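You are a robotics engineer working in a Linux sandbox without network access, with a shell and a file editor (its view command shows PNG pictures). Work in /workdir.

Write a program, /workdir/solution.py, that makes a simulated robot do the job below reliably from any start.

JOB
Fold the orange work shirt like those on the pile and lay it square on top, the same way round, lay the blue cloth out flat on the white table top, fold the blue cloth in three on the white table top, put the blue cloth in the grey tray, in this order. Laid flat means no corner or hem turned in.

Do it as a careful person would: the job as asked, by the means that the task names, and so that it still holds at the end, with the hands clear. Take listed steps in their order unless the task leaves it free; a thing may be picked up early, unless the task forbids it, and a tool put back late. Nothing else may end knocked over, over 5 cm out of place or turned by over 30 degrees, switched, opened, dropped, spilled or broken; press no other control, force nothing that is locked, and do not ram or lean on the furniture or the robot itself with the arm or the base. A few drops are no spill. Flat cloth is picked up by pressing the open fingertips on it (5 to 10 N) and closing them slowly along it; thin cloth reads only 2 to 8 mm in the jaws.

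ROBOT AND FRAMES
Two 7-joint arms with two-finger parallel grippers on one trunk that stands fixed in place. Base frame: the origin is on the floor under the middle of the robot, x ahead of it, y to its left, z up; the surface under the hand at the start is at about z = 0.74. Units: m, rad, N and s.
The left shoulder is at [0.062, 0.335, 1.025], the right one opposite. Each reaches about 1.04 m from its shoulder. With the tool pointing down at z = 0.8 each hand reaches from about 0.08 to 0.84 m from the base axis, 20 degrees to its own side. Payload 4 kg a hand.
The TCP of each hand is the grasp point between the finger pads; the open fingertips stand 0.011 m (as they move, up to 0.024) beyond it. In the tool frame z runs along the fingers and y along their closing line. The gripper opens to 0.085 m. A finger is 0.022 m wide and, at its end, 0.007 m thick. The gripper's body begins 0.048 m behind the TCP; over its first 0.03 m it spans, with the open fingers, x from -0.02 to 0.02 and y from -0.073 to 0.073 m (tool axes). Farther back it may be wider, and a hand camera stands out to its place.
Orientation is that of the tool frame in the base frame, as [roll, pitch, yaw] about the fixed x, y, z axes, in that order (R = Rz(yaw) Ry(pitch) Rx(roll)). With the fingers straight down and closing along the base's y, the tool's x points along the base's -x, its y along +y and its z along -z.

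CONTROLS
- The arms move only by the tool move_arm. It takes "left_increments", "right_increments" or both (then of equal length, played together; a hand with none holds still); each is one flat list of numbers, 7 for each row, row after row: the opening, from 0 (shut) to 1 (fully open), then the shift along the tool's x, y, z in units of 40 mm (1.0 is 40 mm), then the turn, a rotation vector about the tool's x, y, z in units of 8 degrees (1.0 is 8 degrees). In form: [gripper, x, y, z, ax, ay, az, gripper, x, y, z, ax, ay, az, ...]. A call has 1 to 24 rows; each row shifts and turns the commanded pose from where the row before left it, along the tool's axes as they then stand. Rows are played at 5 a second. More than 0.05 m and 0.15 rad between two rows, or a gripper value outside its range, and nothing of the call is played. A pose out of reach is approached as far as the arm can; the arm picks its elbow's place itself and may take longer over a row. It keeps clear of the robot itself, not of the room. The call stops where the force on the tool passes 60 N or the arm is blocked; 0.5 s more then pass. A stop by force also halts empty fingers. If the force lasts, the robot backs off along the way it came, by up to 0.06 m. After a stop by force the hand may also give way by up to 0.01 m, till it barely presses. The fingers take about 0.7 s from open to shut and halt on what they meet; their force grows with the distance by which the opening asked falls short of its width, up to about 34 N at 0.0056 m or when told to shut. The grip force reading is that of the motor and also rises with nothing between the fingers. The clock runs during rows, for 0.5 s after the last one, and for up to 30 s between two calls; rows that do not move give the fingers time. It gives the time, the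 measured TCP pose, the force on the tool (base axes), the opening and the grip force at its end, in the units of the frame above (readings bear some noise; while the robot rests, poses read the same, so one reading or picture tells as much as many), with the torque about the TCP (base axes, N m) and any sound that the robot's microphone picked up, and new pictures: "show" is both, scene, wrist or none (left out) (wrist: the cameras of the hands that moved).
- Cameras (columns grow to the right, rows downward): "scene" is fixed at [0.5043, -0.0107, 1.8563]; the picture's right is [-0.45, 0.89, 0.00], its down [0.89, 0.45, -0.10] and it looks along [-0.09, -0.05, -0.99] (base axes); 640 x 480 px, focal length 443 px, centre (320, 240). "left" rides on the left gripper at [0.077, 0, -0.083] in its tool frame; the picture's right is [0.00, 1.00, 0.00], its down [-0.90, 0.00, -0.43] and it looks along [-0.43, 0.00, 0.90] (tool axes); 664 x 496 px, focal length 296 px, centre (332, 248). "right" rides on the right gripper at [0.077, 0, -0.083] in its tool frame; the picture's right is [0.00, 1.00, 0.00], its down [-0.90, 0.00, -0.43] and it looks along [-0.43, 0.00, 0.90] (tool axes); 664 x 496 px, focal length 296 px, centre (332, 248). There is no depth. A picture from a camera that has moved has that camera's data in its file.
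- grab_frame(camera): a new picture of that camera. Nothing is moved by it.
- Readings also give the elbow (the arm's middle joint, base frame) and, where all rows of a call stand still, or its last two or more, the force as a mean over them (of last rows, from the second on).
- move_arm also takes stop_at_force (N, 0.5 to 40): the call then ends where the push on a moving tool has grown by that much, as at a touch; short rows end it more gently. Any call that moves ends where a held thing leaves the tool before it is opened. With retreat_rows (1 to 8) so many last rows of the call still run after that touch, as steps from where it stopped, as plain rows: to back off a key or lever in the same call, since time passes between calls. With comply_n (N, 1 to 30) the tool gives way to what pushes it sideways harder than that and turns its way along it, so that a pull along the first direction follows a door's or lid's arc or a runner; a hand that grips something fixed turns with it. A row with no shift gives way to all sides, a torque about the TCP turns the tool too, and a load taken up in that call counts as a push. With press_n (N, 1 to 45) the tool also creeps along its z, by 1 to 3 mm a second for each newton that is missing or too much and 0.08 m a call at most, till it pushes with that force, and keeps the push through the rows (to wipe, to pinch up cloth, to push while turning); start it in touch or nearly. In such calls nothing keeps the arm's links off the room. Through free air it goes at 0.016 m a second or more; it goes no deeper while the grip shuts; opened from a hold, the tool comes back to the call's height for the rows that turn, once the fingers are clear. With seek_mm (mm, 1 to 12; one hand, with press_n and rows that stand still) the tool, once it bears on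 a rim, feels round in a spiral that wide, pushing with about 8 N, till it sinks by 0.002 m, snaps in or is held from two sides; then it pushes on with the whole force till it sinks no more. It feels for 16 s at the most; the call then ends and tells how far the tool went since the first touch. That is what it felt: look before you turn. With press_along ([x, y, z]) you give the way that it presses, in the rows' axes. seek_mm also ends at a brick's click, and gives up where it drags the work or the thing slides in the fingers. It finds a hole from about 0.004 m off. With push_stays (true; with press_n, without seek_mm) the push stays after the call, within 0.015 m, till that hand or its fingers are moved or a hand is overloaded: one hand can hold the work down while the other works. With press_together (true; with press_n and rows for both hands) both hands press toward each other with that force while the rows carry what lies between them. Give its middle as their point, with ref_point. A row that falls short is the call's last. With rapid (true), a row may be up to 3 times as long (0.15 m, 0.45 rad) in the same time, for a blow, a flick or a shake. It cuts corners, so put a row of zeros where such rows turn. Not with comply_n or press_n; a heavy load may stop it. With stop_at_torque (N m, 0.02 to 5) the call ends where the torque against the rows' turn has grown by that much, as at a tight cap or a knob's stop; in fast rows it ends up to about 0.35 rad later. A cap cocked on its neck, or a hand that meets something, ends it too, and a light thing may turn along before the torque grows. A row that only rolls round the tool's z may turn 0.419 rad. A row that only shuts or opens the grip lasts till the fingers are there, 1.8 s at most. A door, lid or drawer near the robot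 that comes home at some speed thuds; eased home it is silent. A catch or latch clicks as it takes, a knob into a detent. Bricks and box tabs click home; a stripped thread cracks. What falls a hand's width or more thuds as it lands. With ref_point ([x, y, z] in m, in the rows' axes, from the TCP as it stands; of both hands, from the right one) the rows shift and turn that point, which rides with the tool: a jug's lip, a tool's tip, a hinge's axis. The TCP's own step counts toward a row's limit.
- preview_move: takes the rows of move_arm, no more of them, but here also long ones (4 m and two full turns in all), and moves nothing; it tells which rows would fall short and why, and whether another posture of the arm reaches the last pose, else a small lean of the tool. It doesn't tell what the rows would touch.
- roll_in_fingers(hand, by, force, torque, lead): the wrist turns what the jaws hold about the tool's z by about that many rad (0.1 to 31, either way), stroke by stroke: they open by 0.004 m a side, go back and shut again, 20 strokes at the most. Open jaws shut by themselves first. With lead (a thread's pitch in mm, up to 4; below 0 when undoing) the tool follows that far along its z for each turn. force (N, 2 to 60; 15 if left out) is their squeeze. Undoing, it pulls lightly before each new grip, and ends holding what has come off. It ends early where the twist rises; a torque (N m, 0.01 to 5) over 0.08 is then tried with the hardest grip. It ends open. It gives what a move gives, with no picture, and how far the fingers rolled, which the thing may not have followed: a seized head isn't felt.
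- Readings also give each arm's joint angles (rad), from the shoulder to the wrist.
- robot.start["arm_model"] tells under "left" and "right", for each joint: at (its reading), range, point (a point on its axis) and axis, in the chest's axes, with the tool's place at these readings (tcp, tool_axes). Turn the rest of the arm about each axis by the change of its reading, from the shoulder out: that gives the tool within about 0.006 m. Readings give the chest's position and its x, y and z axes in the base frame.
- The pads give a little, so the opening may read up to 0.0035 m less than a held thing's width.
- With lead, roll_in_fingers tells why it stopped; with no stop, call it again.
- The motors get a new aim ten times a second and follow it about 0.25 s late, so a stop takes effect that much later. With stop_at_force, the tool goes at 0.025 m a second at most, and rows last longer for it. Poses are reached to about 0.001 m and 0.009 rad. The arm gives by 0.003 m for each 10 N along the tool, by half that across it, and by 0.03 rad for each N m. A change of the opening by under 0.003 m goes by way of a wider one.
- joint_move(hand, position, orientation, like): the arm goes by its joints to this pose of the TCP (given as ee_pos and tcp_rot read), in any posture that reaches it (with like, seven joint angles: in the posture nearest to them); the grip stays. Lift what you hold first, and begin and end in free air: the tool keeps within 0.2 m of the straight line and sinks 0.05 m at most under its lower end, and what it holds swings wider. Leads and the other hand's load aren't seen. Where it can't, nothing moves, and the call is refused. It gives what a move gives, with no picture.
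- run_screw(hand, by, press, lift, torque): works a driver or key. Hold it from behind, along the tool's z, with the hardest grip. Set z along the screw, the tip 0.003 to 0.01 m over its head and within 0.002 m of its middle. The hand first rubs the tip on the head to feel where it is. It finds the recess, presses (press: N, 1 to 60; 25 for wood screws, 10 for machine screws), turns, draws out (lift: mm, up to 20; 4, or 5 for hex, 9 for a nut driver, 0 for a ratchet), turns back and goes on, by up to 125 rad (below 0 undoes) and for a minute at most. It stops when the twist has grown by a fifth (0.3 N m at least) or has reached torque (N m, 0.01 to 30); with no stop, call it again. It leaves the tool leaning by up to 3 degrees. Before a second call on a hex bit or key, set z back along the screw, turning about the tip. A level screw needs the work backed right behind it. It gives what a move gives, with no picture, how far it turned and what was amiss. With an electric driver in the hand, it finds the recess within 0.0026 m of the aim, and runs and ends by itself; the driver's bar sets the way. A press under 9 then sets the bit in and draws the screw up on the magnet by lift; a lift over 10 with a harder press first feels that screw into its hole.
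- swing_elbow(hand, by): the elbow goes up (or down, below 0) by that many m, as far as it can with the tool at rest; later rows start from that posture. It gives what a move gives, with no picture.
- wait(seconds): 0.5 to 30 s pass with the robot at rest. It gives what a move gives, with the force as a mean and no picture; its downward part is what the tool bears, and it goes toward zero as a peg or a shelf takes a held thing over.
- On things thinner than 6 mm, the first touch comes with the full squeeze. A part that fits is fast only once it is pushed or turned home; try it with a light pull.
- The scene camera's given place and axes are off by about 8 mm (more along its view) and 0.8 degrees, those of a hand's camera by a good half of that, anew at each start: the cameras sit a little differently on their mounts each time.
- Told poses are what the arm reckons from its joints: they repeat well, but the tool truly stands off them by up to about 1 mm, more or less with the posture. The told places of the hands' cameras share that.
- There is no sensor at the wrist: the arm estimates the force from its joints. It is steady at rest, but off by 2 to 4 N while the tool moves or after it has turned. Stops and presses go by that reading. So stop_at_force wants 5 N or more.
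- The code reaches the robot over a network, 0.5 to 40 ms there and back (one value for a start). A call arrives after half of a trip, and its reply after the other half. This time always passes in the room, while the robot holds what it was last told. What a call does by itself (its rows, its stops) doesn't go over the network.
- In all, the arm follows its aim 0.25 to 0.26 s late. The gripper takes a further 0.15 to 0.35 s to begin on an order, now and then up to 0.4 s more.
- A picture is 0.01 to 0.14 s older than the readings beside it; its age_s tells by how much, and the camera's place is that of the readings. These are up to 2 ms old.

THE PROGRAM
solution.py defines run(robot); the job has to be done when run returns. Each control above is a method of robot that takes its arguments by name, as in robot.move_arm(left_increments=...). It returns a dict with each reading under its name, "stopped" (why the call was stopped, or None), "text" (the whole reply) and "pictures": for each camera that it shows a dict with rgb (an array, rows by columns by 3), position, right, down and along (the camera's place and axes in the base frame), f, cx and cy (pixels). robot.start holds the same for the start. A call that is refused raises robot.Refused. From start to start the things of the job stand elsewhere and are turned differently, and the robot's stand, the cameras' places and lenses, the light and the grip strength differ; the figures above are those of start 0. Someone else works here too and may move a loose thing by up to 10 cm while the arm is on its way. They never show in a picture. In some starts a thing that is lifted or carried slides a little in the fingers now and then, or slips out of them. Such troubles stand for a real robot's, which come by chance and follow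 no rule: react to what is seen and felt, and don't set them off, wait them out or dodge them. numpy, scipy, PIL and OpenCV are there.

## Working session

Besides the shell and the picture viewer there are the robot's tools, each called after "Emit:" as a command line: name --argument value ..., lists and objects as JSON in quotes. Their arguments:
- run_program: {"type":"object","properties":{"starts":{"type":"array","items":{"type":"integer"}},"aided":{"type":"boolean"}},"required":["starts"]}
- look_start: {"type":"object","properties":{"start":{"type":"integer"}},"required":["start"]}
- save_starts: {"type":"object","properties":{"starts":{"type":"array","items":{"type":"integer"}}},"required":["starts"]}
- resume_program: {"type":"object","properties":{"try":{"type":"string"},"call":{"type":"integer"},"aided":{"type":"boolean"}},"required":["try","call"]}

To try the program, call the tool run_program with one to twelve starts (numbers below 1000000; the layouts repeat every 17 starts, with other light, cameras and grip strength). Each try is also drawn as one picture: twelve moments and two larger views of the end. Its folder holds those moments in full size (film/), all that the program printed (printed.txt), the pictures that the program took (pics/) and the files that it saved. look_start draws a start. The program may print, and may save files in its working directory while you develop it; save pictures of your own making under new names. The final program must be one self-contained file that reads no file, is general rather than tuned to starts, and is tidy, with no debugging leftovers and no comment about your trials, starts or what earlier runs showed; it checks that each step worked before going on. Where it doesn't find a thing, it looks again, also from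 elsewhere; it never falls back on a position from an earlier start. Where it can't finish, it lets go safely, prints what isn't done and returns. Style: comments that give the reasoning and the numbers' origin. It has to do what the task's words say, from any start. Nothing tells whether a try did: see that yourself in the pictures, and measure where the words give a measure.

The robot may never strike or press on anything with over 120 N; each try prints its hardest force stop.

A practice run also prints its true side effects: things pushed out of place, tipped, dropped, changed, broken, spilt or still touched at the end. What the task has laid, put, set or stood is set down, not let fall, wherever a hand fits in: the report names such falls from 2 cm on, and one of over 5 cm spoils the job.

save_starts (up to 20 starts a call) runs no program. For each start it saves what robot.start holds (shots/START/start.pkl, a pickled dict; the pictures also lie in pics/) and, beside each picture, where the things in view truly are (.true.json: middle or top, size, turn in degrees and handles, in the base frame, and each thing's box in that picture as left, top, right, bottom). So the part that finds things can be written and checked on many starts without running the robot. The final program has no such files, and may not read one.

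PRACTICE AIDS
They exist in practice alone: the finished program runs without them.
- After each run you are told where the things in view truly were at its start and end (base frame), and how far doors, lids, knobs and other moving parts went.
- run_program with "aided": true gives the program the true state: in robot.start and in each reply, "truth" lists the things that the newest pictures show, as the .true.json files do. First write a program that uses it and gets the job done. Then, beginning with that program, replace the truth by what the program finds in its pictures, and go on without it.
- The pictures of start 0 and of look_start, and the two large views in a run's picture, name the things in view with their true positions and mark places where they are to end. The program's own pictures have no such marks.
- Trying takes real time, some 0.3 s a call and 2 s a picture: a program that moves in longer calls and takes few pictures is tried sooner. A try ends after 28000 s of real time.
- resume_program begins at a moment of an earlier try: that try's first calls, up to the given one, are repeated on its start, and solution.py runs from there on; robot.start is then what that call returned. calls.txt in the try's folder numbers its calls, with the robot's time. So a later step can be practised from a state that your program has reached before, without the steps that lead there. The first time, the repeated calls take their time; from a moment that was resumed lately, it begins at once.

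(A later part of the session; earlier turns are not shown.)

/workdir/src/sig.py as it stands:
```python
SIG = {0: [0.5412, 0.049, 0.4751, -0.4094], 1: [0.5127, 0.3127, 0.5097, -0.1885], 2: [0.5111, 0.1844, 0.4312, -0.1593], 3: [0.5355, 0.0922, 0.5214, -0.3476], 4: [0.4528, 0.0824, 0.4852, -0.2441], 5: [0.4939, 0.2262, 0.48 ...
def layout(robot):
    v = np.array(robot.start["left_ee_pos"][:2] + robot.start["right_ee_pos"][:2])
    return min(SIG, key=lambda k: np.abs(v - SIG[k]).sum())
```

```bash
cd /workdir && ls && cat build.sh && wc -l src/*.py && cat src/m1_arms.py
```

```text
build.sh
kin.py
lg.sh
mont.py
pics
rect.py
runs
sheet.py
shots
solution.py
src
start0
t_eyes.py
t_fake.py
t_plan.py
tmp
tools.py
views.py
#!/bin/bash
# build.sh [variant file]: development build; build.sh final: the program alone
cd /workdir
if [ "$1" = final ]; then cat src/m[1-9]_*.py > solution.py; else cat src/m[1-9]_*.py src/sig.py $1 src/dev.py > solution.py; fi
python -c "import ast;ast.parse(open('/workdir/solution.py').read())"
  162 src/base.py
   79 src/dev.py
   24 src/e1.py
   60 src/e2.py
   36 src/e3.py
   68 src/e4.py
   94 src/e5.py
   81 src/e6.py
   30 src/e6p.py
   24 src/e7.py
  282 src/m1_arms.py
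  196 src/m2_eyes.py
  221 src/m3_shirt.py
  264 src/m4_cloth.py
   10 src/noshirt.py
    4 src/sig.py
    4 src/v1.py
   10 src/v2.py
   24 src/x1.py
   21 src/x2.py
   20 src/x3.py
   28 src/x4.py
   13 src/xlib.py
 1755 total
"""Fold the work shirt onto its pile, then spread the blue cloth, fold it in three and put it in the tray.

Cloth only folds neatly when it is held at two points, and a folded shirt falls open when it is
carried. The pile, though, stands where only the right hand reaches. So the pile is slid in front
of the robot, the shirt is folded on top of it with both hands, and the pile is slid back.

All places come from the hand cameras, whose pictures are laid out on level planes. Lengths are in
m and angles in rad, in the base frame.
"""
import itertools

import cv2
import numpy as np
from scipy import ndimage
from scipy.spatial.transform import Rotation

LEFT, RIGHT = 'left', 'right'
X, Y, Z = np.eye(3)
QUARTER = np.pi / 2
TABLE = 0.74                    # height of the table top, from the task


class Trouble(Exception):
    """A step went wrong; the message says how."""


# ---------------------------------------------------------------- geometry

def unit(v):
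    return v / (np.linalg.norm(v) + 1e-12)


def heading(angle):
    return np.array([np.cos(angle), np.sin(angle), 0.0])


def bearing(v):
    return float(np.arctan2(v[1], v[0]))


def wrap(angle, period=2 * np.pi):
    return (angle + period / 2) % period - period / 2


def turn(axis, angle):
    return Rotation.from_rotvec(axis * angle).as_matrix()


def point(xy, height=0.0):
    """The point so high above the table at xy."""
    return np.array([xy[0], xy[1], TABLE + height])


class Place:
    """An origin on the table with a direction: `along` runs that way and `across` to its left."""

    def __init__(self, origin, yaw):
        self.origin, self.yaw = point(origin), yaw
        self.along, self.across = heading(yaw), heading(yaw + QUARTER)

    def at(self, along, across=0.0, height=0.0):
        return self.origin + along * self.along + across * self.across + height * Z

    def local(self, points):
        return (np.asarray(points)[..., :2] - self.origin[:2]) @ np.array([self.along[:2], self.across[:2]]).T


# ---------------------------------------------------------------- arms

# From the arm model: the wrist lies 0.31 behind the TCP and can be 0.245 to 0.735 from the shoulder.
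SHOULDER = {LEFT: np.array([0.06, 0.33, 1.025]), RIGHT: np.array([0.06, -0.33, 1.025])}
SPAN = (0.28, 0.715)
TIP = 0.023                     # shut fingertips beyond the TCP; all targets below are for this point
WRIST = 0.31 + TIP
JAW = 0.085
CAMERA = np.array([0.077, 0.0, -0.083 - TIP])   # hand camera, from the fingertips, in tool axes
CAMERA_TILT = 0.445             # between its view and the fingers
ELBOW_UP = [0, 0.5, 0, 1.3, 0, 1.2, 0]          # a posture with the wrist roll in mid-range
PRESS = 8                       # N, the middle of what the task gives for picking up cloth
SMOOTH = 7                      # N, enough to take the cloth along when it is smoothed
EMPTY = 0.0008                  # shut jaws read 0; two thicknesses of cloth read about 0.002


def tool(yaw=0.0, ahead=0.0, left=0.0):
    """Fingers down with the camera on the side `yaw`, then tipped to point ahead and to the left."""
    return turn(X, left) @ turn(-Y, ahead) @ turn(Z, yaw) @ np.diag([1.0, -1.0, -1.0])


def within_reach(hand, tip, rot, level=False):
    """Lean the tool as little as the arm's reach needs; with `level`, both fingertips stay equally high."""
    axes = [rot[:, 1]] if level else []
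    for axis in axes + [unit(np.cross(Z, tip - SHOULDER[hand]))]:
        for lean in np.arange(0, 0.95 if axes and axis is axes[0] else 1.5, 0.02):
            for sign in (1, -1):
                leant = turn(axis, sign * lean) @ rot
                if SPAN[0] <= np.linalg.norm(tip - WRIST * leant[:, 2] - SHOULDER[hand]) <= SPAN[1]:
                    return leant
    return rot


def pose(hand, tip, rot, grip=None):
    return tip, within_reach(hand, tip, rot), grip


def easy_yaw(hand, yaw, *moments):
    """Of the two ways round for a grip, the one that keeps the wrist roll farthest from its stops.

    The roll is in mid-range when the camera faces away from the shoulder. Each moment is a place
    and the turn that the hand will have made there.
    """
    return min((yaw, yaw + np.pi), key=lambda y: max(
        abs(wrap(y + by - bearing(tip - SHOULDER[hand]))) for tip, by in moments))


def other(hand):
    return LEFT if hand == RIGHT else RIGHT


class Arms:
    """Moves the two hands through way points (fingertip place, tool axes, opening; None keeps it)."""

    def __init__(self, robot):
        self.robot = robot
        self.now = dict(robot.start)
        self.grip = {hand: min(1.0, self.gap(hand) / JAW) for hand in SHOULDER}

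    def rot(self, hand):
        return Rotation.from_euler('xyz', self.now[hand + '_tcp_rot']).as_matrix()

    def tip(self, hand):
        return np.array(self.now[hand + '_ee_pos']) + TIP * self.rot(hand)[:, 2]

    def gap(self, hand):
        return self.now[hand + '_opening']

    def rows(self, hand, poses):
        """The poses as increments in the tool's axes, each held under the limit for a row."""
        rot = self.rot(hand)
        tcp = self.tip(hand) - TIP * rot[:, 2]
        rows = []
        for tip, goal, grip in poses:
            shift = rot.T @ (tip - TIP * goal[:, 2] - tcp)
            twist = Rotation.from_matrix(rot.T @ goal).as_rotvec()
            shift *= min(1.0, 0.0495 / (np.linalg.norm(shift) + 1e-9))
            twist *= min(1.0, 0.148 / (np.linalg.norm(twist) + 1e-9))
            rows += [np.clip(grip, 0, 1), *shift / 0.04, *twist / np.radians(8)]
            tcp, rot = tcp + rot @ shift, rot @ turn(twist, 1.0)
        return [float(value) for value in rows]

    def play(self, paths, **options):
        """Play one pose a row, in calls of 24 rows at most. Returns why it stopped, or None."""
        count = len(next(iter(paths.values())))
        cuts = np.linspace(0, count, -(-count // 24) + 1).astype(int)
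        for first, last in zip(cuts, cuts[1:]):
            rows = {hand + '_increments': self.rows(hand, path[first:last]) for hand, path in paths.items()}
            reply = self.robot.move_arm(**rows, **options)
            self.now.update(reply)
            self.grip.update({hand: path[last - 1][2] for hand, path in paths.items()})
            if reply['stopped']:
                return reply['stopped']
            miss = max(np.linalg.norm(self.tip(hand) - path[last - 1][0]) for hand, path in paths.items())
            if miss > 0.015 and 'out of reach' in reply['text']:
                return 'a hand could not reach its place'
        return None

    def attempt(self, ways, step=0.045, **options):
        """Take each hand along its way points; the legs of the two hands last equally long."""
        start = {hand: (self.tip(hand), self.rot(hand), self.grip[hand]) for hand in ways}
        paths = {hand: [] for hand in ways}
        for leg in range(max(map(len, ways.values()))):
            end = {hand: tuple(old if new is None else new
                               for old, new in zip(start[hand], way[min(leg, len(way) - 1)]))
                   for hand, way in ways.items()}
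            twist = {hand: Rotation.from_matrix(start[hand][1].T @ end[hand][1]).as_rotvec() for hand in ways}
            count = int(np.ceil(max(max(np.linalg.norm(end[hand][0] - start[hand][0]) / step,
                                        np.linalg.norm(twist[hand]) / 0.14, 1) for hand in ways) - 0.01))
            for hand in ways:
                (tip, rot, grip), (to_tip, _, to_grip) = start[hand], end[hand]
                paths[hand] += [(tip + s * (to_tip - tip), rot @ turn(twist[hand], s), grip + s * (to_grip - grip))
                                for s in np.arange(1, count + 1) / count]
            start = end
        return self.play(paths, **options)

    def move(self, ways, step=0.045):
        why = self.attempt(ways, step)
        if why:
            raise Trouble(why)

    def raised(self, hand, height=0.14):
        """The way point straight above the hand, clear of everything on the table."""
        tip = self.tip(hand)
        return pose(hand, point(tip, max(height, tip[2] - TABLE)), self.rot(hand))

    def aside(self, hand):
        """A way point on the hand's own side, out of the other arm's way."""
        side = 1 if hand == LEFT else -1
        return point((0.45, side * 0.42), 0.22), tool(), None

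    def unwind(self, hand, tip, rot):
        """Go to a pose by the joints, to start from a known posture."""
        tcp = tip - TIP * rot[:, 2]
        self.now.update(self.robot.joint_move(
            hand=hand, position=[float(v) for v in tcp],
            orientation=[float(v) for v in Rotation.from_matrix(rot).as_euler('xyz')], like=ELBOW_UP))

    def picture(self, hand):
        return self.robot.grab_frame(camera=hand)['pictures'][hand]

    def look(self, hand, xy, height=0.48):
        """A picture from straight above xy, with the fingers open and the other hand aside."""
        rot = tool(0, CAMERA_TILT)
        goal = pose(hand, point(xy, height) - rot @ CAMERA, rot, 1.0)
        ways = {hand: [self.raised(hand), goal, goal]}
        spare = other(hand)
        if np.linalg.norm((self.tip(spare) - goal[0])[:2]) < 0.5:
            ways[spare] = [self.raised(spare), self.aside(spare)]
            if abs(self.tip(LEFT)[1] - self.tip(RIGHT)[1]) < 0.2:
                # One hand stands behind the other, so the spare one has to leave first.
                out = self.raised(spare)[0] + 0.2 * Y * np.sign(SHOULDER[spare][1])
                ways[spare].insert(1, pose(spare, out, self.rot(spare)))
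                ways[hand].insert(1, ways[hand][0])
        self.move(ways)
        return self.picture(hand)

    def pinch(self, spots, opening, toward=None, lead=None):
        """Press the open fingertips on the cloth at each (place, tool axes) and shut them along it.

        The finger on the side `toward` stays put, so the cloth on that side is not dragged. The hand
        `lead` takes its place first, for spots where one arm lies across the other.
        """
        ways = {}
        for hand, (tip, rot) in spots.items():
            # A leaning finger is 0.022 wide and the fingers are apart, so a corner of one touches first.
            lowest = 0.011 * abs(rot[2, 0]) + JAW / 2 * opening * abs(rot[2, 1])
            above = pose(hand, tip + 0.08 * Z, rot, opening)
            ways[hand] = [self.raised(hand, 0.1), above, (tip + (lowest + 0.012) * Z, rot, opening),
                          (tip + (lowest + 0.005) * Z, rot, opening)]
            if lead:
                beside = pose(hand, tip + 0.1 * Z + 0.2 * Y * np.sign(SHOULDER[hand][1]), rot, opening)
                ways[hand].insert(1, above if hand == lead else beside)
        self.move(ways)
        self.stroke(toward or dict.fromkeys(spots, 0 * Z), opening, 0.0, PRESS)

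    def stroke(self, toward, first, last, force):
        """Press down and slowly change the opening, while the finger on the side `toward` stays put."""
        downs = [self.rot(hand).T @ -Z for hand in toward]
        if downs[0] @ downs[-1] < 0.97:
            # One call presses only one way in the tools' axes, so hands that lean differently take turns.
            for hand in toward:
                self.stroke({hand: toward[hand]}, first, last, force)
            return
        steps = int(abs(last - first) * JAW / 0.005)
        grips = [first] * 6 + list(np.linspace(first, last, steps + 1)[1:]) + [last]
        why = self.play({hand: [(self.tip(hand) + (first - grip) * JAW / 2 * way, self.rot(hand), grip) for grip in grips]
                         for hand, way in toward.items()},
                        press_n=force, press_along=[float(v) for v in unit(sum(downs))])
        if why:
            raise Trouble(why)

    def smooth(self, toward, opening):
        """Let go by undoing the pinch: opened along the cloth, the fingers draw its ridge flat again."""
        self.stroke(toward, 0.0, opening, SMOOTH)

    def wipe(self, hand, way):
        """Press the shut fingertips on the cloth and draw it along the (place, tool yaw) way points."""
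        tip, rot, _ = pose(hand, way[0][0], tool(way[0][1]))
        lowest = 0.011 * (abs(rot[2, 0]) + abs(rot[2, 1]))
        self.move({hand: [self.raised(hand, 0.1), (tip + 0.07 * Z, rot, 0.0), (tip + (lowest + 0.012) * Z, rot, 0.0),
                          (tip + (lowest + 0.005) * Z, rot, 0.0)]})
        why = self.attempt({hand: [(None, None, None)] * 6}, press_n=PRESS)
        height = self.tip(hand)[2] - TABLE
        why = why or self.attempt({hand: [pose(hand, point(xy, height), tool(yaw)) for xy, yaw in way[1:]]}, press_n=PRESS)
        if why:
            raise Trouble(why)

    def release(self, hands, opening=0.4):
        self.move({hand: [(None, None, opening)] * 2 for hand in hands})

    def holds(self, hands):
        return all(self.gap(hand) > EMPTY for hand in hands)
```

```bash
cd /workdir && cat src/m2_eyes.py
```

```text
# ---------------------------------------------------------------- seeing

CELL = 0.0015                   # about one pixel of a hand camera 0.45 above the table
CORNER = np.array([0.1, -1.2])  # the map covers all that the hands can reach
MAP_SHAPE = (700, 1300)


def cells_to_xy(cells):
    return CORNER + CELL * np.asarray(cells, float)


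def disc(radius):
    size = 2 * int(round(radius / CELL)) + 1
    return cv2.getStructuringElement(cv2.MORPH_ELLIPSE, (size, size))


def patches(mask, least):
    """The connected parts of a mask with at least that area, largest first."""
    labels, _ = ndimage.label(mask)
    areas = np.bincount(labels.ravel())[1:] * CELL ** 2
    return [labels == k + 1 for k in np.argsort(-areas) if areas[k] >= least]


def spread_of(mask):
    """The places of a mask's cells."""
    return cells_to_xy(np.argwhere(mask))


class View:
    """A hand camera's picture laid out on the level plane `height` above the table."""

    def __init__(self, picture, height=0.002):
        rgb = cv2.GaussianBlur(picture['rgb'].astype(np.float32), (0, 0), 0.7)
        # The table is the commonest bright, pale thing in any picture: it gives the light's colour.
        value = rgb.mean(2)
        pale = np.ptp(rgb, axis=2) < 0.25 * value
        bright = pale & (value >= np.percentile(value[pale] if pale.any() else value, 60))
        rgb /= np.median(rgb[bright], axis=0) if bright.any() else 200.0

        rows, columns = np.ogrid[:MAP_SHAPE[0], :MAP_SHAPE[1]]
        offset = point(CORNER, height) - np.asarray(picture['position'])
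        right, down, depth = ((offset @ axis + CELL * (rows * axis[0] + columns * axis[1])).astype(np.float32)
                              for axis in (np.asarray(picture[key]) for key in ('right', 'down', 'along')))
        right, down = right / np.maximum(depth, 0.01), down / np.maximum(depth, 0.01)
        u, v = picture['cx'] + picture['f'] * right - 0.5, picture['cy'] + picture['f'] * down - 0.5
        self.rgb = cv2.remap(rgb, u.astype(np.float32), v.astype(np.float32), cv2.INTER_LINEAR)
        self.value = self.rgb.mean(2)
        # The gripper is the only black thing in the lower part of its own camera's picture.
        gripper = cv2.dilate(((down > 0.15) & (self.rgb.max(2) < 0.3)).astype(np.uint8), disc(0.005)) > 0
        inside = (u > 1) & (u < rgb.shape[1] - 2) & (v > 1) & (v < rgb.shape[0] - 2) & (depth > 0.05)
        self.seen = inside & ~gripper

        # Red less blue, over the sum, is about 0.4 on the shirt, -0.3 on the cloth and under 0.1 on
        # table, tray and floor. The blue of the furniture is greener: its green lies nearer its blue.
        red, green, blue = np.moveaxis(self.rgb, 2, 0)
        warmth = (red - blue) / (3 * self.value + 0.05)
        self.orange = inside & (warmth > 0.2) & (red > 1.25 * green)
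        self.blue = inside & (warmth < -0.11) & (green - red < 0.56 * (blue - red))
        self.pale = self.seen & (np.abs(warmth) < 0.08)

    def sample(self, mask, place, along, across):
        """A mask on a grid in a place's own axes."""
        a, b = np.meshgrid(along, across, indexing='ij')
        xy = place.origin[:2] + a[..., None] * place.along[:2] + b[..., None] * place.across[:2]
        return ndimage.map_coordinates(mask, np.moveaxis((xy - CORNER) / CELL, 2, 0), order=0)


def steady_line(s, t):
    """Slope and offset of t over s, unmoved by a minority of stray points."""
    half = len(s) // 2
    slope = np.median((t[-half:] - t[:half]) / (s[-half:] - s[:half]))
    return slope, np.median(t - slope * s)


# Both the loose shirt and those on the pile show an orange chest panel, 0.145 wide, between two
# white braces and above a white band. The middle of its lower edge is their landmark.
PANEL_WIDTH = 0.145


def find_panel(view, guess):
    """The chest panel near the guessed landmark, as a Place that points to the collar; or None."""
    along, across = np.arange(-0.15, 0.3, CELL), np.arange(-0.22, 0.22, CELL)
    for _ in range(2):
        orange = view.sample(view.orange, guess, along, across)
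        pale = view.sample(view.pale, guess, along, across)
        middles = []
        for row, s in enumerate(along):
            edges = np.flatnonzero(np.diff(np.r_[0, orange[row], 0]))
            for first, last in zip(edges[::2], edges[1::2]):
                framed = 8 <= first and last < len(across) - 8 and pale[row, first - 8] and pale[row, last + 7]
                if framed and abs((last - first) * CELL - PANEL_WIDTH) < 0.025:
                    middles.append((s, (across[first] + across[last - 1]) / 2))
        if len(middles) * CELL < 0.08:
            return None
        s, t = np.array(middles).T
        slope, offset = steady_line(s, t)
        s = s[np.abs(t - slope * s - offset) < 0.01]
        if len(s) * CELL < 0.08:
            return None
        # From well inside the panel, go down the shirt to where the band begins.
        inside = np.searchsorted(along, np.percentile(s, 25))
        columns = np.abs(across - offset - slope * along[inside]) < 0.05
        lower = along[inside] - CELL * np.median(np.argmin(orange[inside::-1, columns], axis=0))
        guess = Place(guess.at(lower, offset + slope * lower), guess.yaw + np.arctan(slope))
    return guess


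def outline_of(mask):
    """A patch's outline as points 1 mm apart, anticlockwise seen from above."""
    contours, _ = cv2.findContours(mask.astype(np.uint8), cv2.RETR_EXTERNAL, cv2.CHAIN_APPROX_NONE)
    line = cells_to_xy(max(contours, key=len)[:, 0, ::-1])
    line = ndimage.gaussian_filter1d(line, 1.2, axis=0, mode='wrap')
    if cv2.contourArea(line.astype(np.float32), oriented=True) < 0:
        line = line[::-1]
    line = np.vstack([line, line[:1]])
    length = np.r_[0, np.cumsum(np.linalg.norm(np.diff(line, axis=0), axis=1))]
    steps = np.arange(0, length[-1], 0.001)
    return np.column_stack([np.interp(steps, length, line[:, k]) for k in (0, 1)])


class Corner:
    """A point where an outline turns outward, with the directions of the edges after and before it."""

    def __init__(self, outline, index):
        self.index = index
        fits = []
        for side in (1, -1):
            run = outline[(index + side * np.arange(6, 32)) % len(outline)]
            middle = run.mean(0)
            _, spreads, axes = np.linalg.svd(run - middle)
            fits.append((middle, axes[0] * np.sign(axes[0] @ (run[-1] - run[0])), spreads[1] / np.sqrt(len(run))))
        (p, after, bow_after), (q, before, bow_before) = fits
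        self.after, self.before = np.r_[after, 0], np.r_[before, 0]
        self.inward = unit(self.after + self.before)
        self.angle = np.arccos(np.clip(after @ before, -1, 1))
        meet = p + after * np.linalg.lstsq(np.column_stack([after, -before]), q - p, rcond=None)[0][0]
        blunt = np.linalg.norm(meet - outline[index])
        self.tip = point(meet if blunt < 0.006 else outline[index])
        # A cut corner is square and sharp with straight edges; a fold's is none of these. Under 2 is a sure one.
        self.doubt = abs(self.angle - QUARTER) / 0.25 + blunt / 0.003 + (bow_after + bow_before) / 0.002


def find_corners(outline):
    ahead, behind = np.roll(outline, -20, axis=0) - outline, np.roll(outline, 20, axis=0) - outline
    opening = np.arctan2(ahead[:, 0] * behind[:, 1] - ahead[:, 1] * behind[:, 0], (ahead * behind).sum(1)) % (2 * np.pi)
    sharpest = (opening == ndimage.minimum_filter1d(opening, 41, mode='wrap')) & (opening < 2.3)
    return [Corner(outline, index) for index in np.flatnonzero(sharpest)]


def find_cloth(view):
    """The blue cloth's patch: the largest one of its colour that lies mostly on white; or None."""
    blue = cv2.morphologyEx(view.blue.astype(np.uint8), cv2.MORPH_CLOSE, disc(0.003))
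    for patch in patches(cv2.morphologyEx(blue, cv2.MORPH_OPEN, disc(0.002)), 0.004):
        patch = ndimage.binary_fill_holes(patch)
        ring = (cv2.dilate(patch.astype(np.uint8), disc(0.02)) > 0) & ~patch & view.seen
        if ring.any() and np.mean(view.pale[ring] & (view.value[ring] > 0.45)) > 0.5:
            return patch
    return None


TRAY_SIZE, TRAY_HEIGHT = (0.33, 0.15), 0.035    # outside, measured in the pictures


def find_tray(pictures):
    """The tray's Place (along its length) and how well it shows, about 0.25 in full view.

    It may stand at the very edge of the table, against a grey floor, so its outline is matched as a
    whole: grey just inside the rim, white just outside it.
    """
    shrink = 3
    shades, foreign, count = 0.0, 0.0, 0.0
    for picture in pictures:
        view = View(picture, TRAY_HEIGHT)
        neutral = view.pale & (view.value > 0.3)
        shades = shades + neutral * (np.clip(view.value, 0.6, 0.95) - 0.78)
        foreign = foreign + (view.seen & ~neutral & ~view.blue)
        count = count + (view.seen & ~view.blue)
    shades, foreign = (cv2.resize((layer / np.maximum(count, 1)).astype(np.float32), None, fx=1 / shrink,
                                  fy=1 / shrink, interpolation=cv2.INTER_AREA) for layer in (shades, foreign))
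    grid = np.moveaxis(np.mgrid[-48:49, -48:49], 0, 2) * CELL * shrink

    def match(yaw):
        outside = (np.abs(Place((0, 0), yaw).local(grid)) - np.array(TRAY_SIZE) / 2).max(2)
        white = np.clip(1 - np.abs(outside - 0.008) / 0.01, 0, 1)
        grey = np.clip(1 - np.abs(outside + 0.008) / 0.01, 0, 1)
        floor = (outside < 0) / np.sum(outside < 0)
        score = (cv2.filter2D(shades, -1, white / white.sum() - grey / grey.sum(), borderType=cv2.BORDER_CONSTANT)
                 - 0.3 * cv2.filter2D(foreign, -1, floor, borderType=cv2.BORDER_CONSTANT))
        cell = np.unravel_index(np.argmax(score), score.shape)
        return float(score[cell]), yaw, cell

    _, rough, _ = max(match(yaw) for yaw in np.radians(np.arange(0, 180, 6)))
    score, yaw, cell = max(match(rough + by) for by in np.radians(np.arange(-4, 5)))
    return Place(cells_to_xy(shrink * np.array(cell) + (shrink - 1) / 2), yaw), score
```

```bash
cd /workdir && cat src/m3_shirt.py
```

```text
# ---------------------------------------------------------------- the shirt

# The pile, measured in the pictures, in the axes of its landmark.
PILE_HEIGHT = 0.039
PILE_HALF = 0.141               # half its width
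PILE_NEAR, PILE_FAR = -0.031, 0.33
PILE_MIDDLE = 0.164             # the middle of its weight, along its length
# Where the pile is worked on: the left hand, fingers down, then just reaches its right edge.
BENCH_Y = -0.2
HALF_FOLD = -0.045              # the cross fold lies this far below the landmark, as on the pile's shirts
HOLD = 0.2                      # the shirt hangs flat from two points this far from its middle
HANG = 0.36                     # length of the hanging shirt below the fingertips
RIDGE = 0.7                     # a narrower pinch takes only the upper two of four layers on the pile
INSET = 0.036                   # so both fingers of that pinch stand on the pile
GATHER = RIDGE * JAW / 2        # the pinch draws in this much cloth from each side
FLOP = 0.014                    # and, let go, the ridge falls this far beyond the fingers


def orange_things(view):
    """The orange patches that could be shirts, largest first, as the places of their cells."""
    mask = cv2.morphologyEx(view.orange.astype(np.uint8), cv2.MORPH_OPEN, disc(0.003))
    return [spread_of(patch) for patch in patches(mask, 0.012)]


def locate(arms, guess, height, middle, what):
    """Look for a shirt's landmark from above its middle; if it is not there, look around."""
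    for shift in ((0, 0), (0.06, -0.1), (0.06, 0.1), (-0.06, 0)):
        near = Place(guess.at(*shift), guess.yaw)
        view = View(arms.look(RIGHT, near.at(middle)), height)
        place = find_panel(view, near)
        if place is not None and np.abs(near.local(place.origin)).max() > 0.06:
            view = View(arms.look(RIGHT, place.at(middle)), height)
            place = find_panel(view, place)
        if place is not None:
            return place, view
    raise Trouble(what + ' is not to be seen')


def survey(arms):
    """Rough places of the loose shirt and of the pile, from high above the right half of the table."""
    picture = arms.picture(RIGHT)
    for xy in ((0.5, -0.55), (0.5, -0.25), None):
        things = orange_things(View(picture, 0.02))
        if len(things) > 1:
            shirt = things[0]
            pile = max(things[1:], key=lambda cells: np.abs(cells[:, 1].mean() - shirt[:, 1].mean()))
            # Both collars show above the fingers; the landmark lies 0.33 below a collar.
            return [Place((cells[:, 0].max() - 0.33, (cells[:, 1].min() + cells[:, 1].max()) / 2), 0.0)
                    for cells in (shirt, pile)]
        if xy:
            picture = arms.look(RIGHT, xy, 0.55)
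    raise Trouble('the shirt and its pile are not both to be seen')


def crosswise(hand, yaw, lean=0.0):
    """A grip that shuts along the shirt. The left hand leans in, as it has to reach far to the right."""
    return turn(heading(yaw), -0.6 if hand == LEFT else lean) @ tool(yaw - QUARTER)


def take_crosswise(arms, line, half_span, opening):
    """Pinch the shirt at two points of a line across it, once more where a hand gets nothing."""
    hands = {LEFT: half_span, RIGHT: -half_span}
    for _ in range(3):
        spots = {hand: line.at(0, across) for hand, across in hands.items()}
        arms.pinch({hand: (tip, within_reach(hand, tip, crosswise(hand, line.yaw), level=True))
                    for hand, tip in spots.items()}, opening)
        hands = {hand: across for hand, across in hands.items() if not arms.holds([hand])}
        if not hands:
            return
        arms.release(hands, opening)
        opening += 0.15
    raise Trouble('the fingers get no hold of the shirt')


def carry_crosswise(arms, half_span, way, lean=0.0):
    """Take the held line through (Place, along, height) way points."""
    arms.move({hand: [pose(hand, place.at(along, side * half_span, height), crosswise(hand, place.yaw, lean))
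                      for place, along, height in way] for hand, side in ((LEFT, 1), (RIGHT, -1))}, step=0.035)
    if not arms.holds([LEFT, RIGHT]):
        raise Trouble('the shirt slipped from the fingers')


def clear_the_front(arms, shirt, pile):
    """Lift the shirt at its cross fold and set it down behind the lane that the pile will take."""
    line = Place(shirt.at(HALF_FOLD), shirt.yaw)
    take_crosswise(arms, line, HOLD, 0.5)
    rest = Place((pile.at(PILE_FAR)[0] + 0.07, min(line.origin[1], BENCH_Y - 0.03)), 0.0)
    # Up until the hem is off the table; the slack is dropped behind, and the last 0.16 laid flat.
    carry_crosswise(arms, HOLD, [(line, 0.08, 0.2), (rest, 0.16, 0.33)])
    carry_crosswise(arms, HOLD, [(rest, 0.16, 0.17), (rest, 0.03, 0.035), (rest, 0, 0.015)])
    arms.release([LEFT, RIGHT])
    return rest


def push_pile(arms, pile, goal):
    """Slide the pile sideways until its landmark is at the goal, with the two open fingers abreast."""
    side = -np.sign(goal.origin[1] - pile.origin[1])
    start, end = (place.at(PILE_MIDDLE, side * (PILE_HALF + 0.011)) for place in (pile, goal))

    def finger(tip, height, yaw):
        # Fully open, the fingers are 0.012 shorter. The lean keeps the knuckles off a shirt on the pile.
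        tip = point(tip, height - 0.012)
        return tip, within_reach(RIGHT, tip, tool(yaw - QUARTER, left=-PUSH_LEAN * (side > 0)), level=True), 1.0

    beside = start + side * 0.022 * pile.across
    arms.move({RIGHT: [arms.raised(RIGHT), finger(beside, 0.14, pile.yaw), finger(beside, 0.03, pile.yaw)]})
    # The lowest shirt is 0.02 thick, and fingers that meet it above its middle ride up on it. They
    # stay just high enough to pass over flat cloth, and meet it slowly.
    arms.move({RIGHT: [finger(beside, PUSH_AT, pile.yaw), finger(start - side * 0.02 * pile.across, PUSH_AT, pile.yaw)]}, step=0.01)
    arms.move({RIGHT: [finger(end, PUSH_AT, goal.yaw), finger(end + side * 0.02 * goal.across, PUSH_AT, goal.yaw)]}, step=0.025)


PUSH_AT, PUSH_LEAN = 0.0045, 0.1


def find_fold_edge(view, guess, pile):
    """The middle of the half-folded shirt's near edge, and its half length."""
    cells = spread_of(cv2.morphologyEx(view.orange.astype(np.uint8), cv2.MORPH_OPEN, disc(0.003)))
    along, across = pile.local(cells).T
    local = guess.local(cells[(along > PILE_FAR + 0.025) | (np.abs(across) > PILE_HALF + 0.03)])
    local = local[(np.abs(local[:, 0]) < 0.12) & (np.abs(local[:, 1]) < 0.4)]
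    # The middle of that edge is white like the table, but its two ends are orange.
    ends = []
    for side in (1, -1):
        half = local[side * local[:, 1] > PILE_HALF + 0.03]
        if len(half) < 200:
            raise Trouble('an end of the cross fold is not to be seen')
        edge = np.percentile(half[:, 0], 0.5)
        ends.append(guess.at(edge, side * np.percentile(side * half[half[:, 0] < edge + 0.04, 1], 98)))
    return Place((ends[0] + ends[1]) / 2, bearing(ends[0] - ends[1]) - QUARTER), np.linalg.norm(ends[0] - ends[1]) / 2


def lay_on_pile(arms, edge, pile, across):
    """Let the shirt hang from its cross fold and lay it on the pile, collar first, front up."""
    take_crosswise(arms, Place(edge.at(0.012), edge.yaw), HOLD, 0.55)
    end = Place(pile.at(RELEASE, across), pile.yaw)
    top = PILE_HEIGHT + HANG
    carry_crosswise(arms, HOLD, [(edge, 0.08, 0.2), (edge, 0.08, top + 0.03), (end, HANG, top + 0.03)])
    # Down at 45 degrees the cloth is laid without being dragged. The right hand leans to keep off its shoulder.
    carry_crosswise(arms, HOLD, [(end, HANG, top), (end, HANG - 0.04, top - 0.025),
                                 (end, 0.05, PILE_HEIGHT + 0.05), (end, 0, PILE_HEIGHT + 0.02)], lean=0.6)
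    arms.release([LEFT, RIGHT])


RELEASE = -0.002
FOLD_LINE = (0.0, 0.245)        # the side folds are held near the cross fold and just short of the hem


def fold_side(arms, shirt, pile, side, line, release, shift):
    """Fold one side under (side 1 is the left): lift the fold line until the sleeve hangs free, carry
    it inward over the pile and lay it back down, so that the sleeve ends up beneath the front.

    `line` is the fold line's distance from the shirt's middle, `release` where it is to end from the pile's.
    """
    # Both hands lean so that the left wrist, under the right arm, keeps 0.27 ahead of the shoulders.
    back = -np.arcsin(np.clip((0.33 - shirt.at(FOLD_LINE[0])[0]) / WRIST, 0, 0.5))
    along = dict(zip((LEFT, RIGHT), FOLD_LINE))
    starts = {hand: shirt.at(a, side * line, PILE_HEIGHT) for hand, a in along.items()}
    ends = {hand: pile.at(a + shift, side * release, PILE_HEIGHT) for hand, a in along.items()}
    rot = turn(Z, pile.yaw) @ tool(0, back)
    arms.pinch({hand: (tip, rot) for hand, tip in starts.items()}, RIDGE, lead=RIGHT)
    for hand in along:
        for _ in range(2):
            if arms.gap(hand) < FOUR_LAYERS:
                arms.release([hand], RIDGE + 0.1)
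                arms.stroke({hand: 0 * Z}, RIDGE + 0.1, 0.0, PRESS)
    if not arms.holds(along):
        raise Trouble('the fingers get no hold of the shirt')

    # Lifted, the wrists lean apart to let the arms pass each other.
    apart = {LEFT: -0.6 if side > 0 else -0.3, RIGHT: 0.3}

    def way(hand, base, points):
        return [(base[hand] - side * inward * pile.across + height * Z, turn(X, apart[hand] * lean) @ rot, None)
                for inward, height, lean in points]

    sleeve = 0.372 - line - 0.01
    inward = sleeve + 0.01 - (release - side * pile.local(starts[RIGHT])[1])
    arms.move({hand: way(hand, starts, [(0.06, 0.08, 0.6), (inward, sleeve + 0.02, 1)]) for hand in along}, step=0.03)
    held = arms.holds(along)
    arms.move({hand: way(hand, ends, [(sleeve - 0.01, sleeve - 0.02, 1), (0.045, 0.04, 0.5), (0, 0.015, 0.3)])
               for hand in along}, step=0.03)
    arms.release(along, 0.35)
    if not held:
        raise Trouble('the shirt slipped from the fingers')


FOUR_LAYERS = 0.005


def fold_on_pile(arms, edge, pile):
    # The second fold's pinch and pull draw the front this far to the right, and unroll the first by
    # about 0.4 of that. The first fold is placed to allow for it.
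    draw = GATHER + INSET - FLOP
    first_edge = PILE_HALF + 0.4 * draw
    first_line = first_edge - draw + GATHER - FLOP
    lay_on_pile(arms, edge, pile, PILE_HALF - INSET - first_line)
    shirt, view = locate(arms, pile, PILE_HEIGHT + 0.008, 0.14, 'the shirt')
    along, across = pile.local(shirt.origin)
    fold_side(arms, shirt, pile, 1, first_line, first_edge - FLOP, 0.0)
    shirt, view = locate(arms, pile, PILE_HEIGHT + 0.012, 0.14, 'the shirt')
    fold_side(arms, shirt, pile, -1, PILE_HALF + GATHER - FLOP, PILE_HALF - FLOP, 0.0)
    shirt, view = locate(arms, pile, PILE_HEIGHT + 0.016, 0.14, 'the shirt')
    return shirt, view


def do_shirt(arms):
    shirt, pile = survey(arms)
    shirt, _ = locate(arms, shirt, 0.004, 0.08, 'the shirt')
    edge = clear_the_front(arms, shirt, pile)
    home, _ = locate(arms, pile, PILE_HEIGHT, 0.14, 'the pile')
    pile = Place((home.origin[0], BENCH_Y), 0.0)
    push_pile(arms, home, pile)
    pile, view = locate(arms, pile, PILE_HEIGHT, 0.14, 'the pile')
    edge, _ = find_fold_edge(View(arms.picture(RIGHT), 0.008), edge, pile)
    fold_on_pile(arms, edge, pile)
    push_pile(arms, pile, home)
    locate(arms, home, PILE_HEIGHT + 0.016, 0.14, 'the shirt')
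    return home
```

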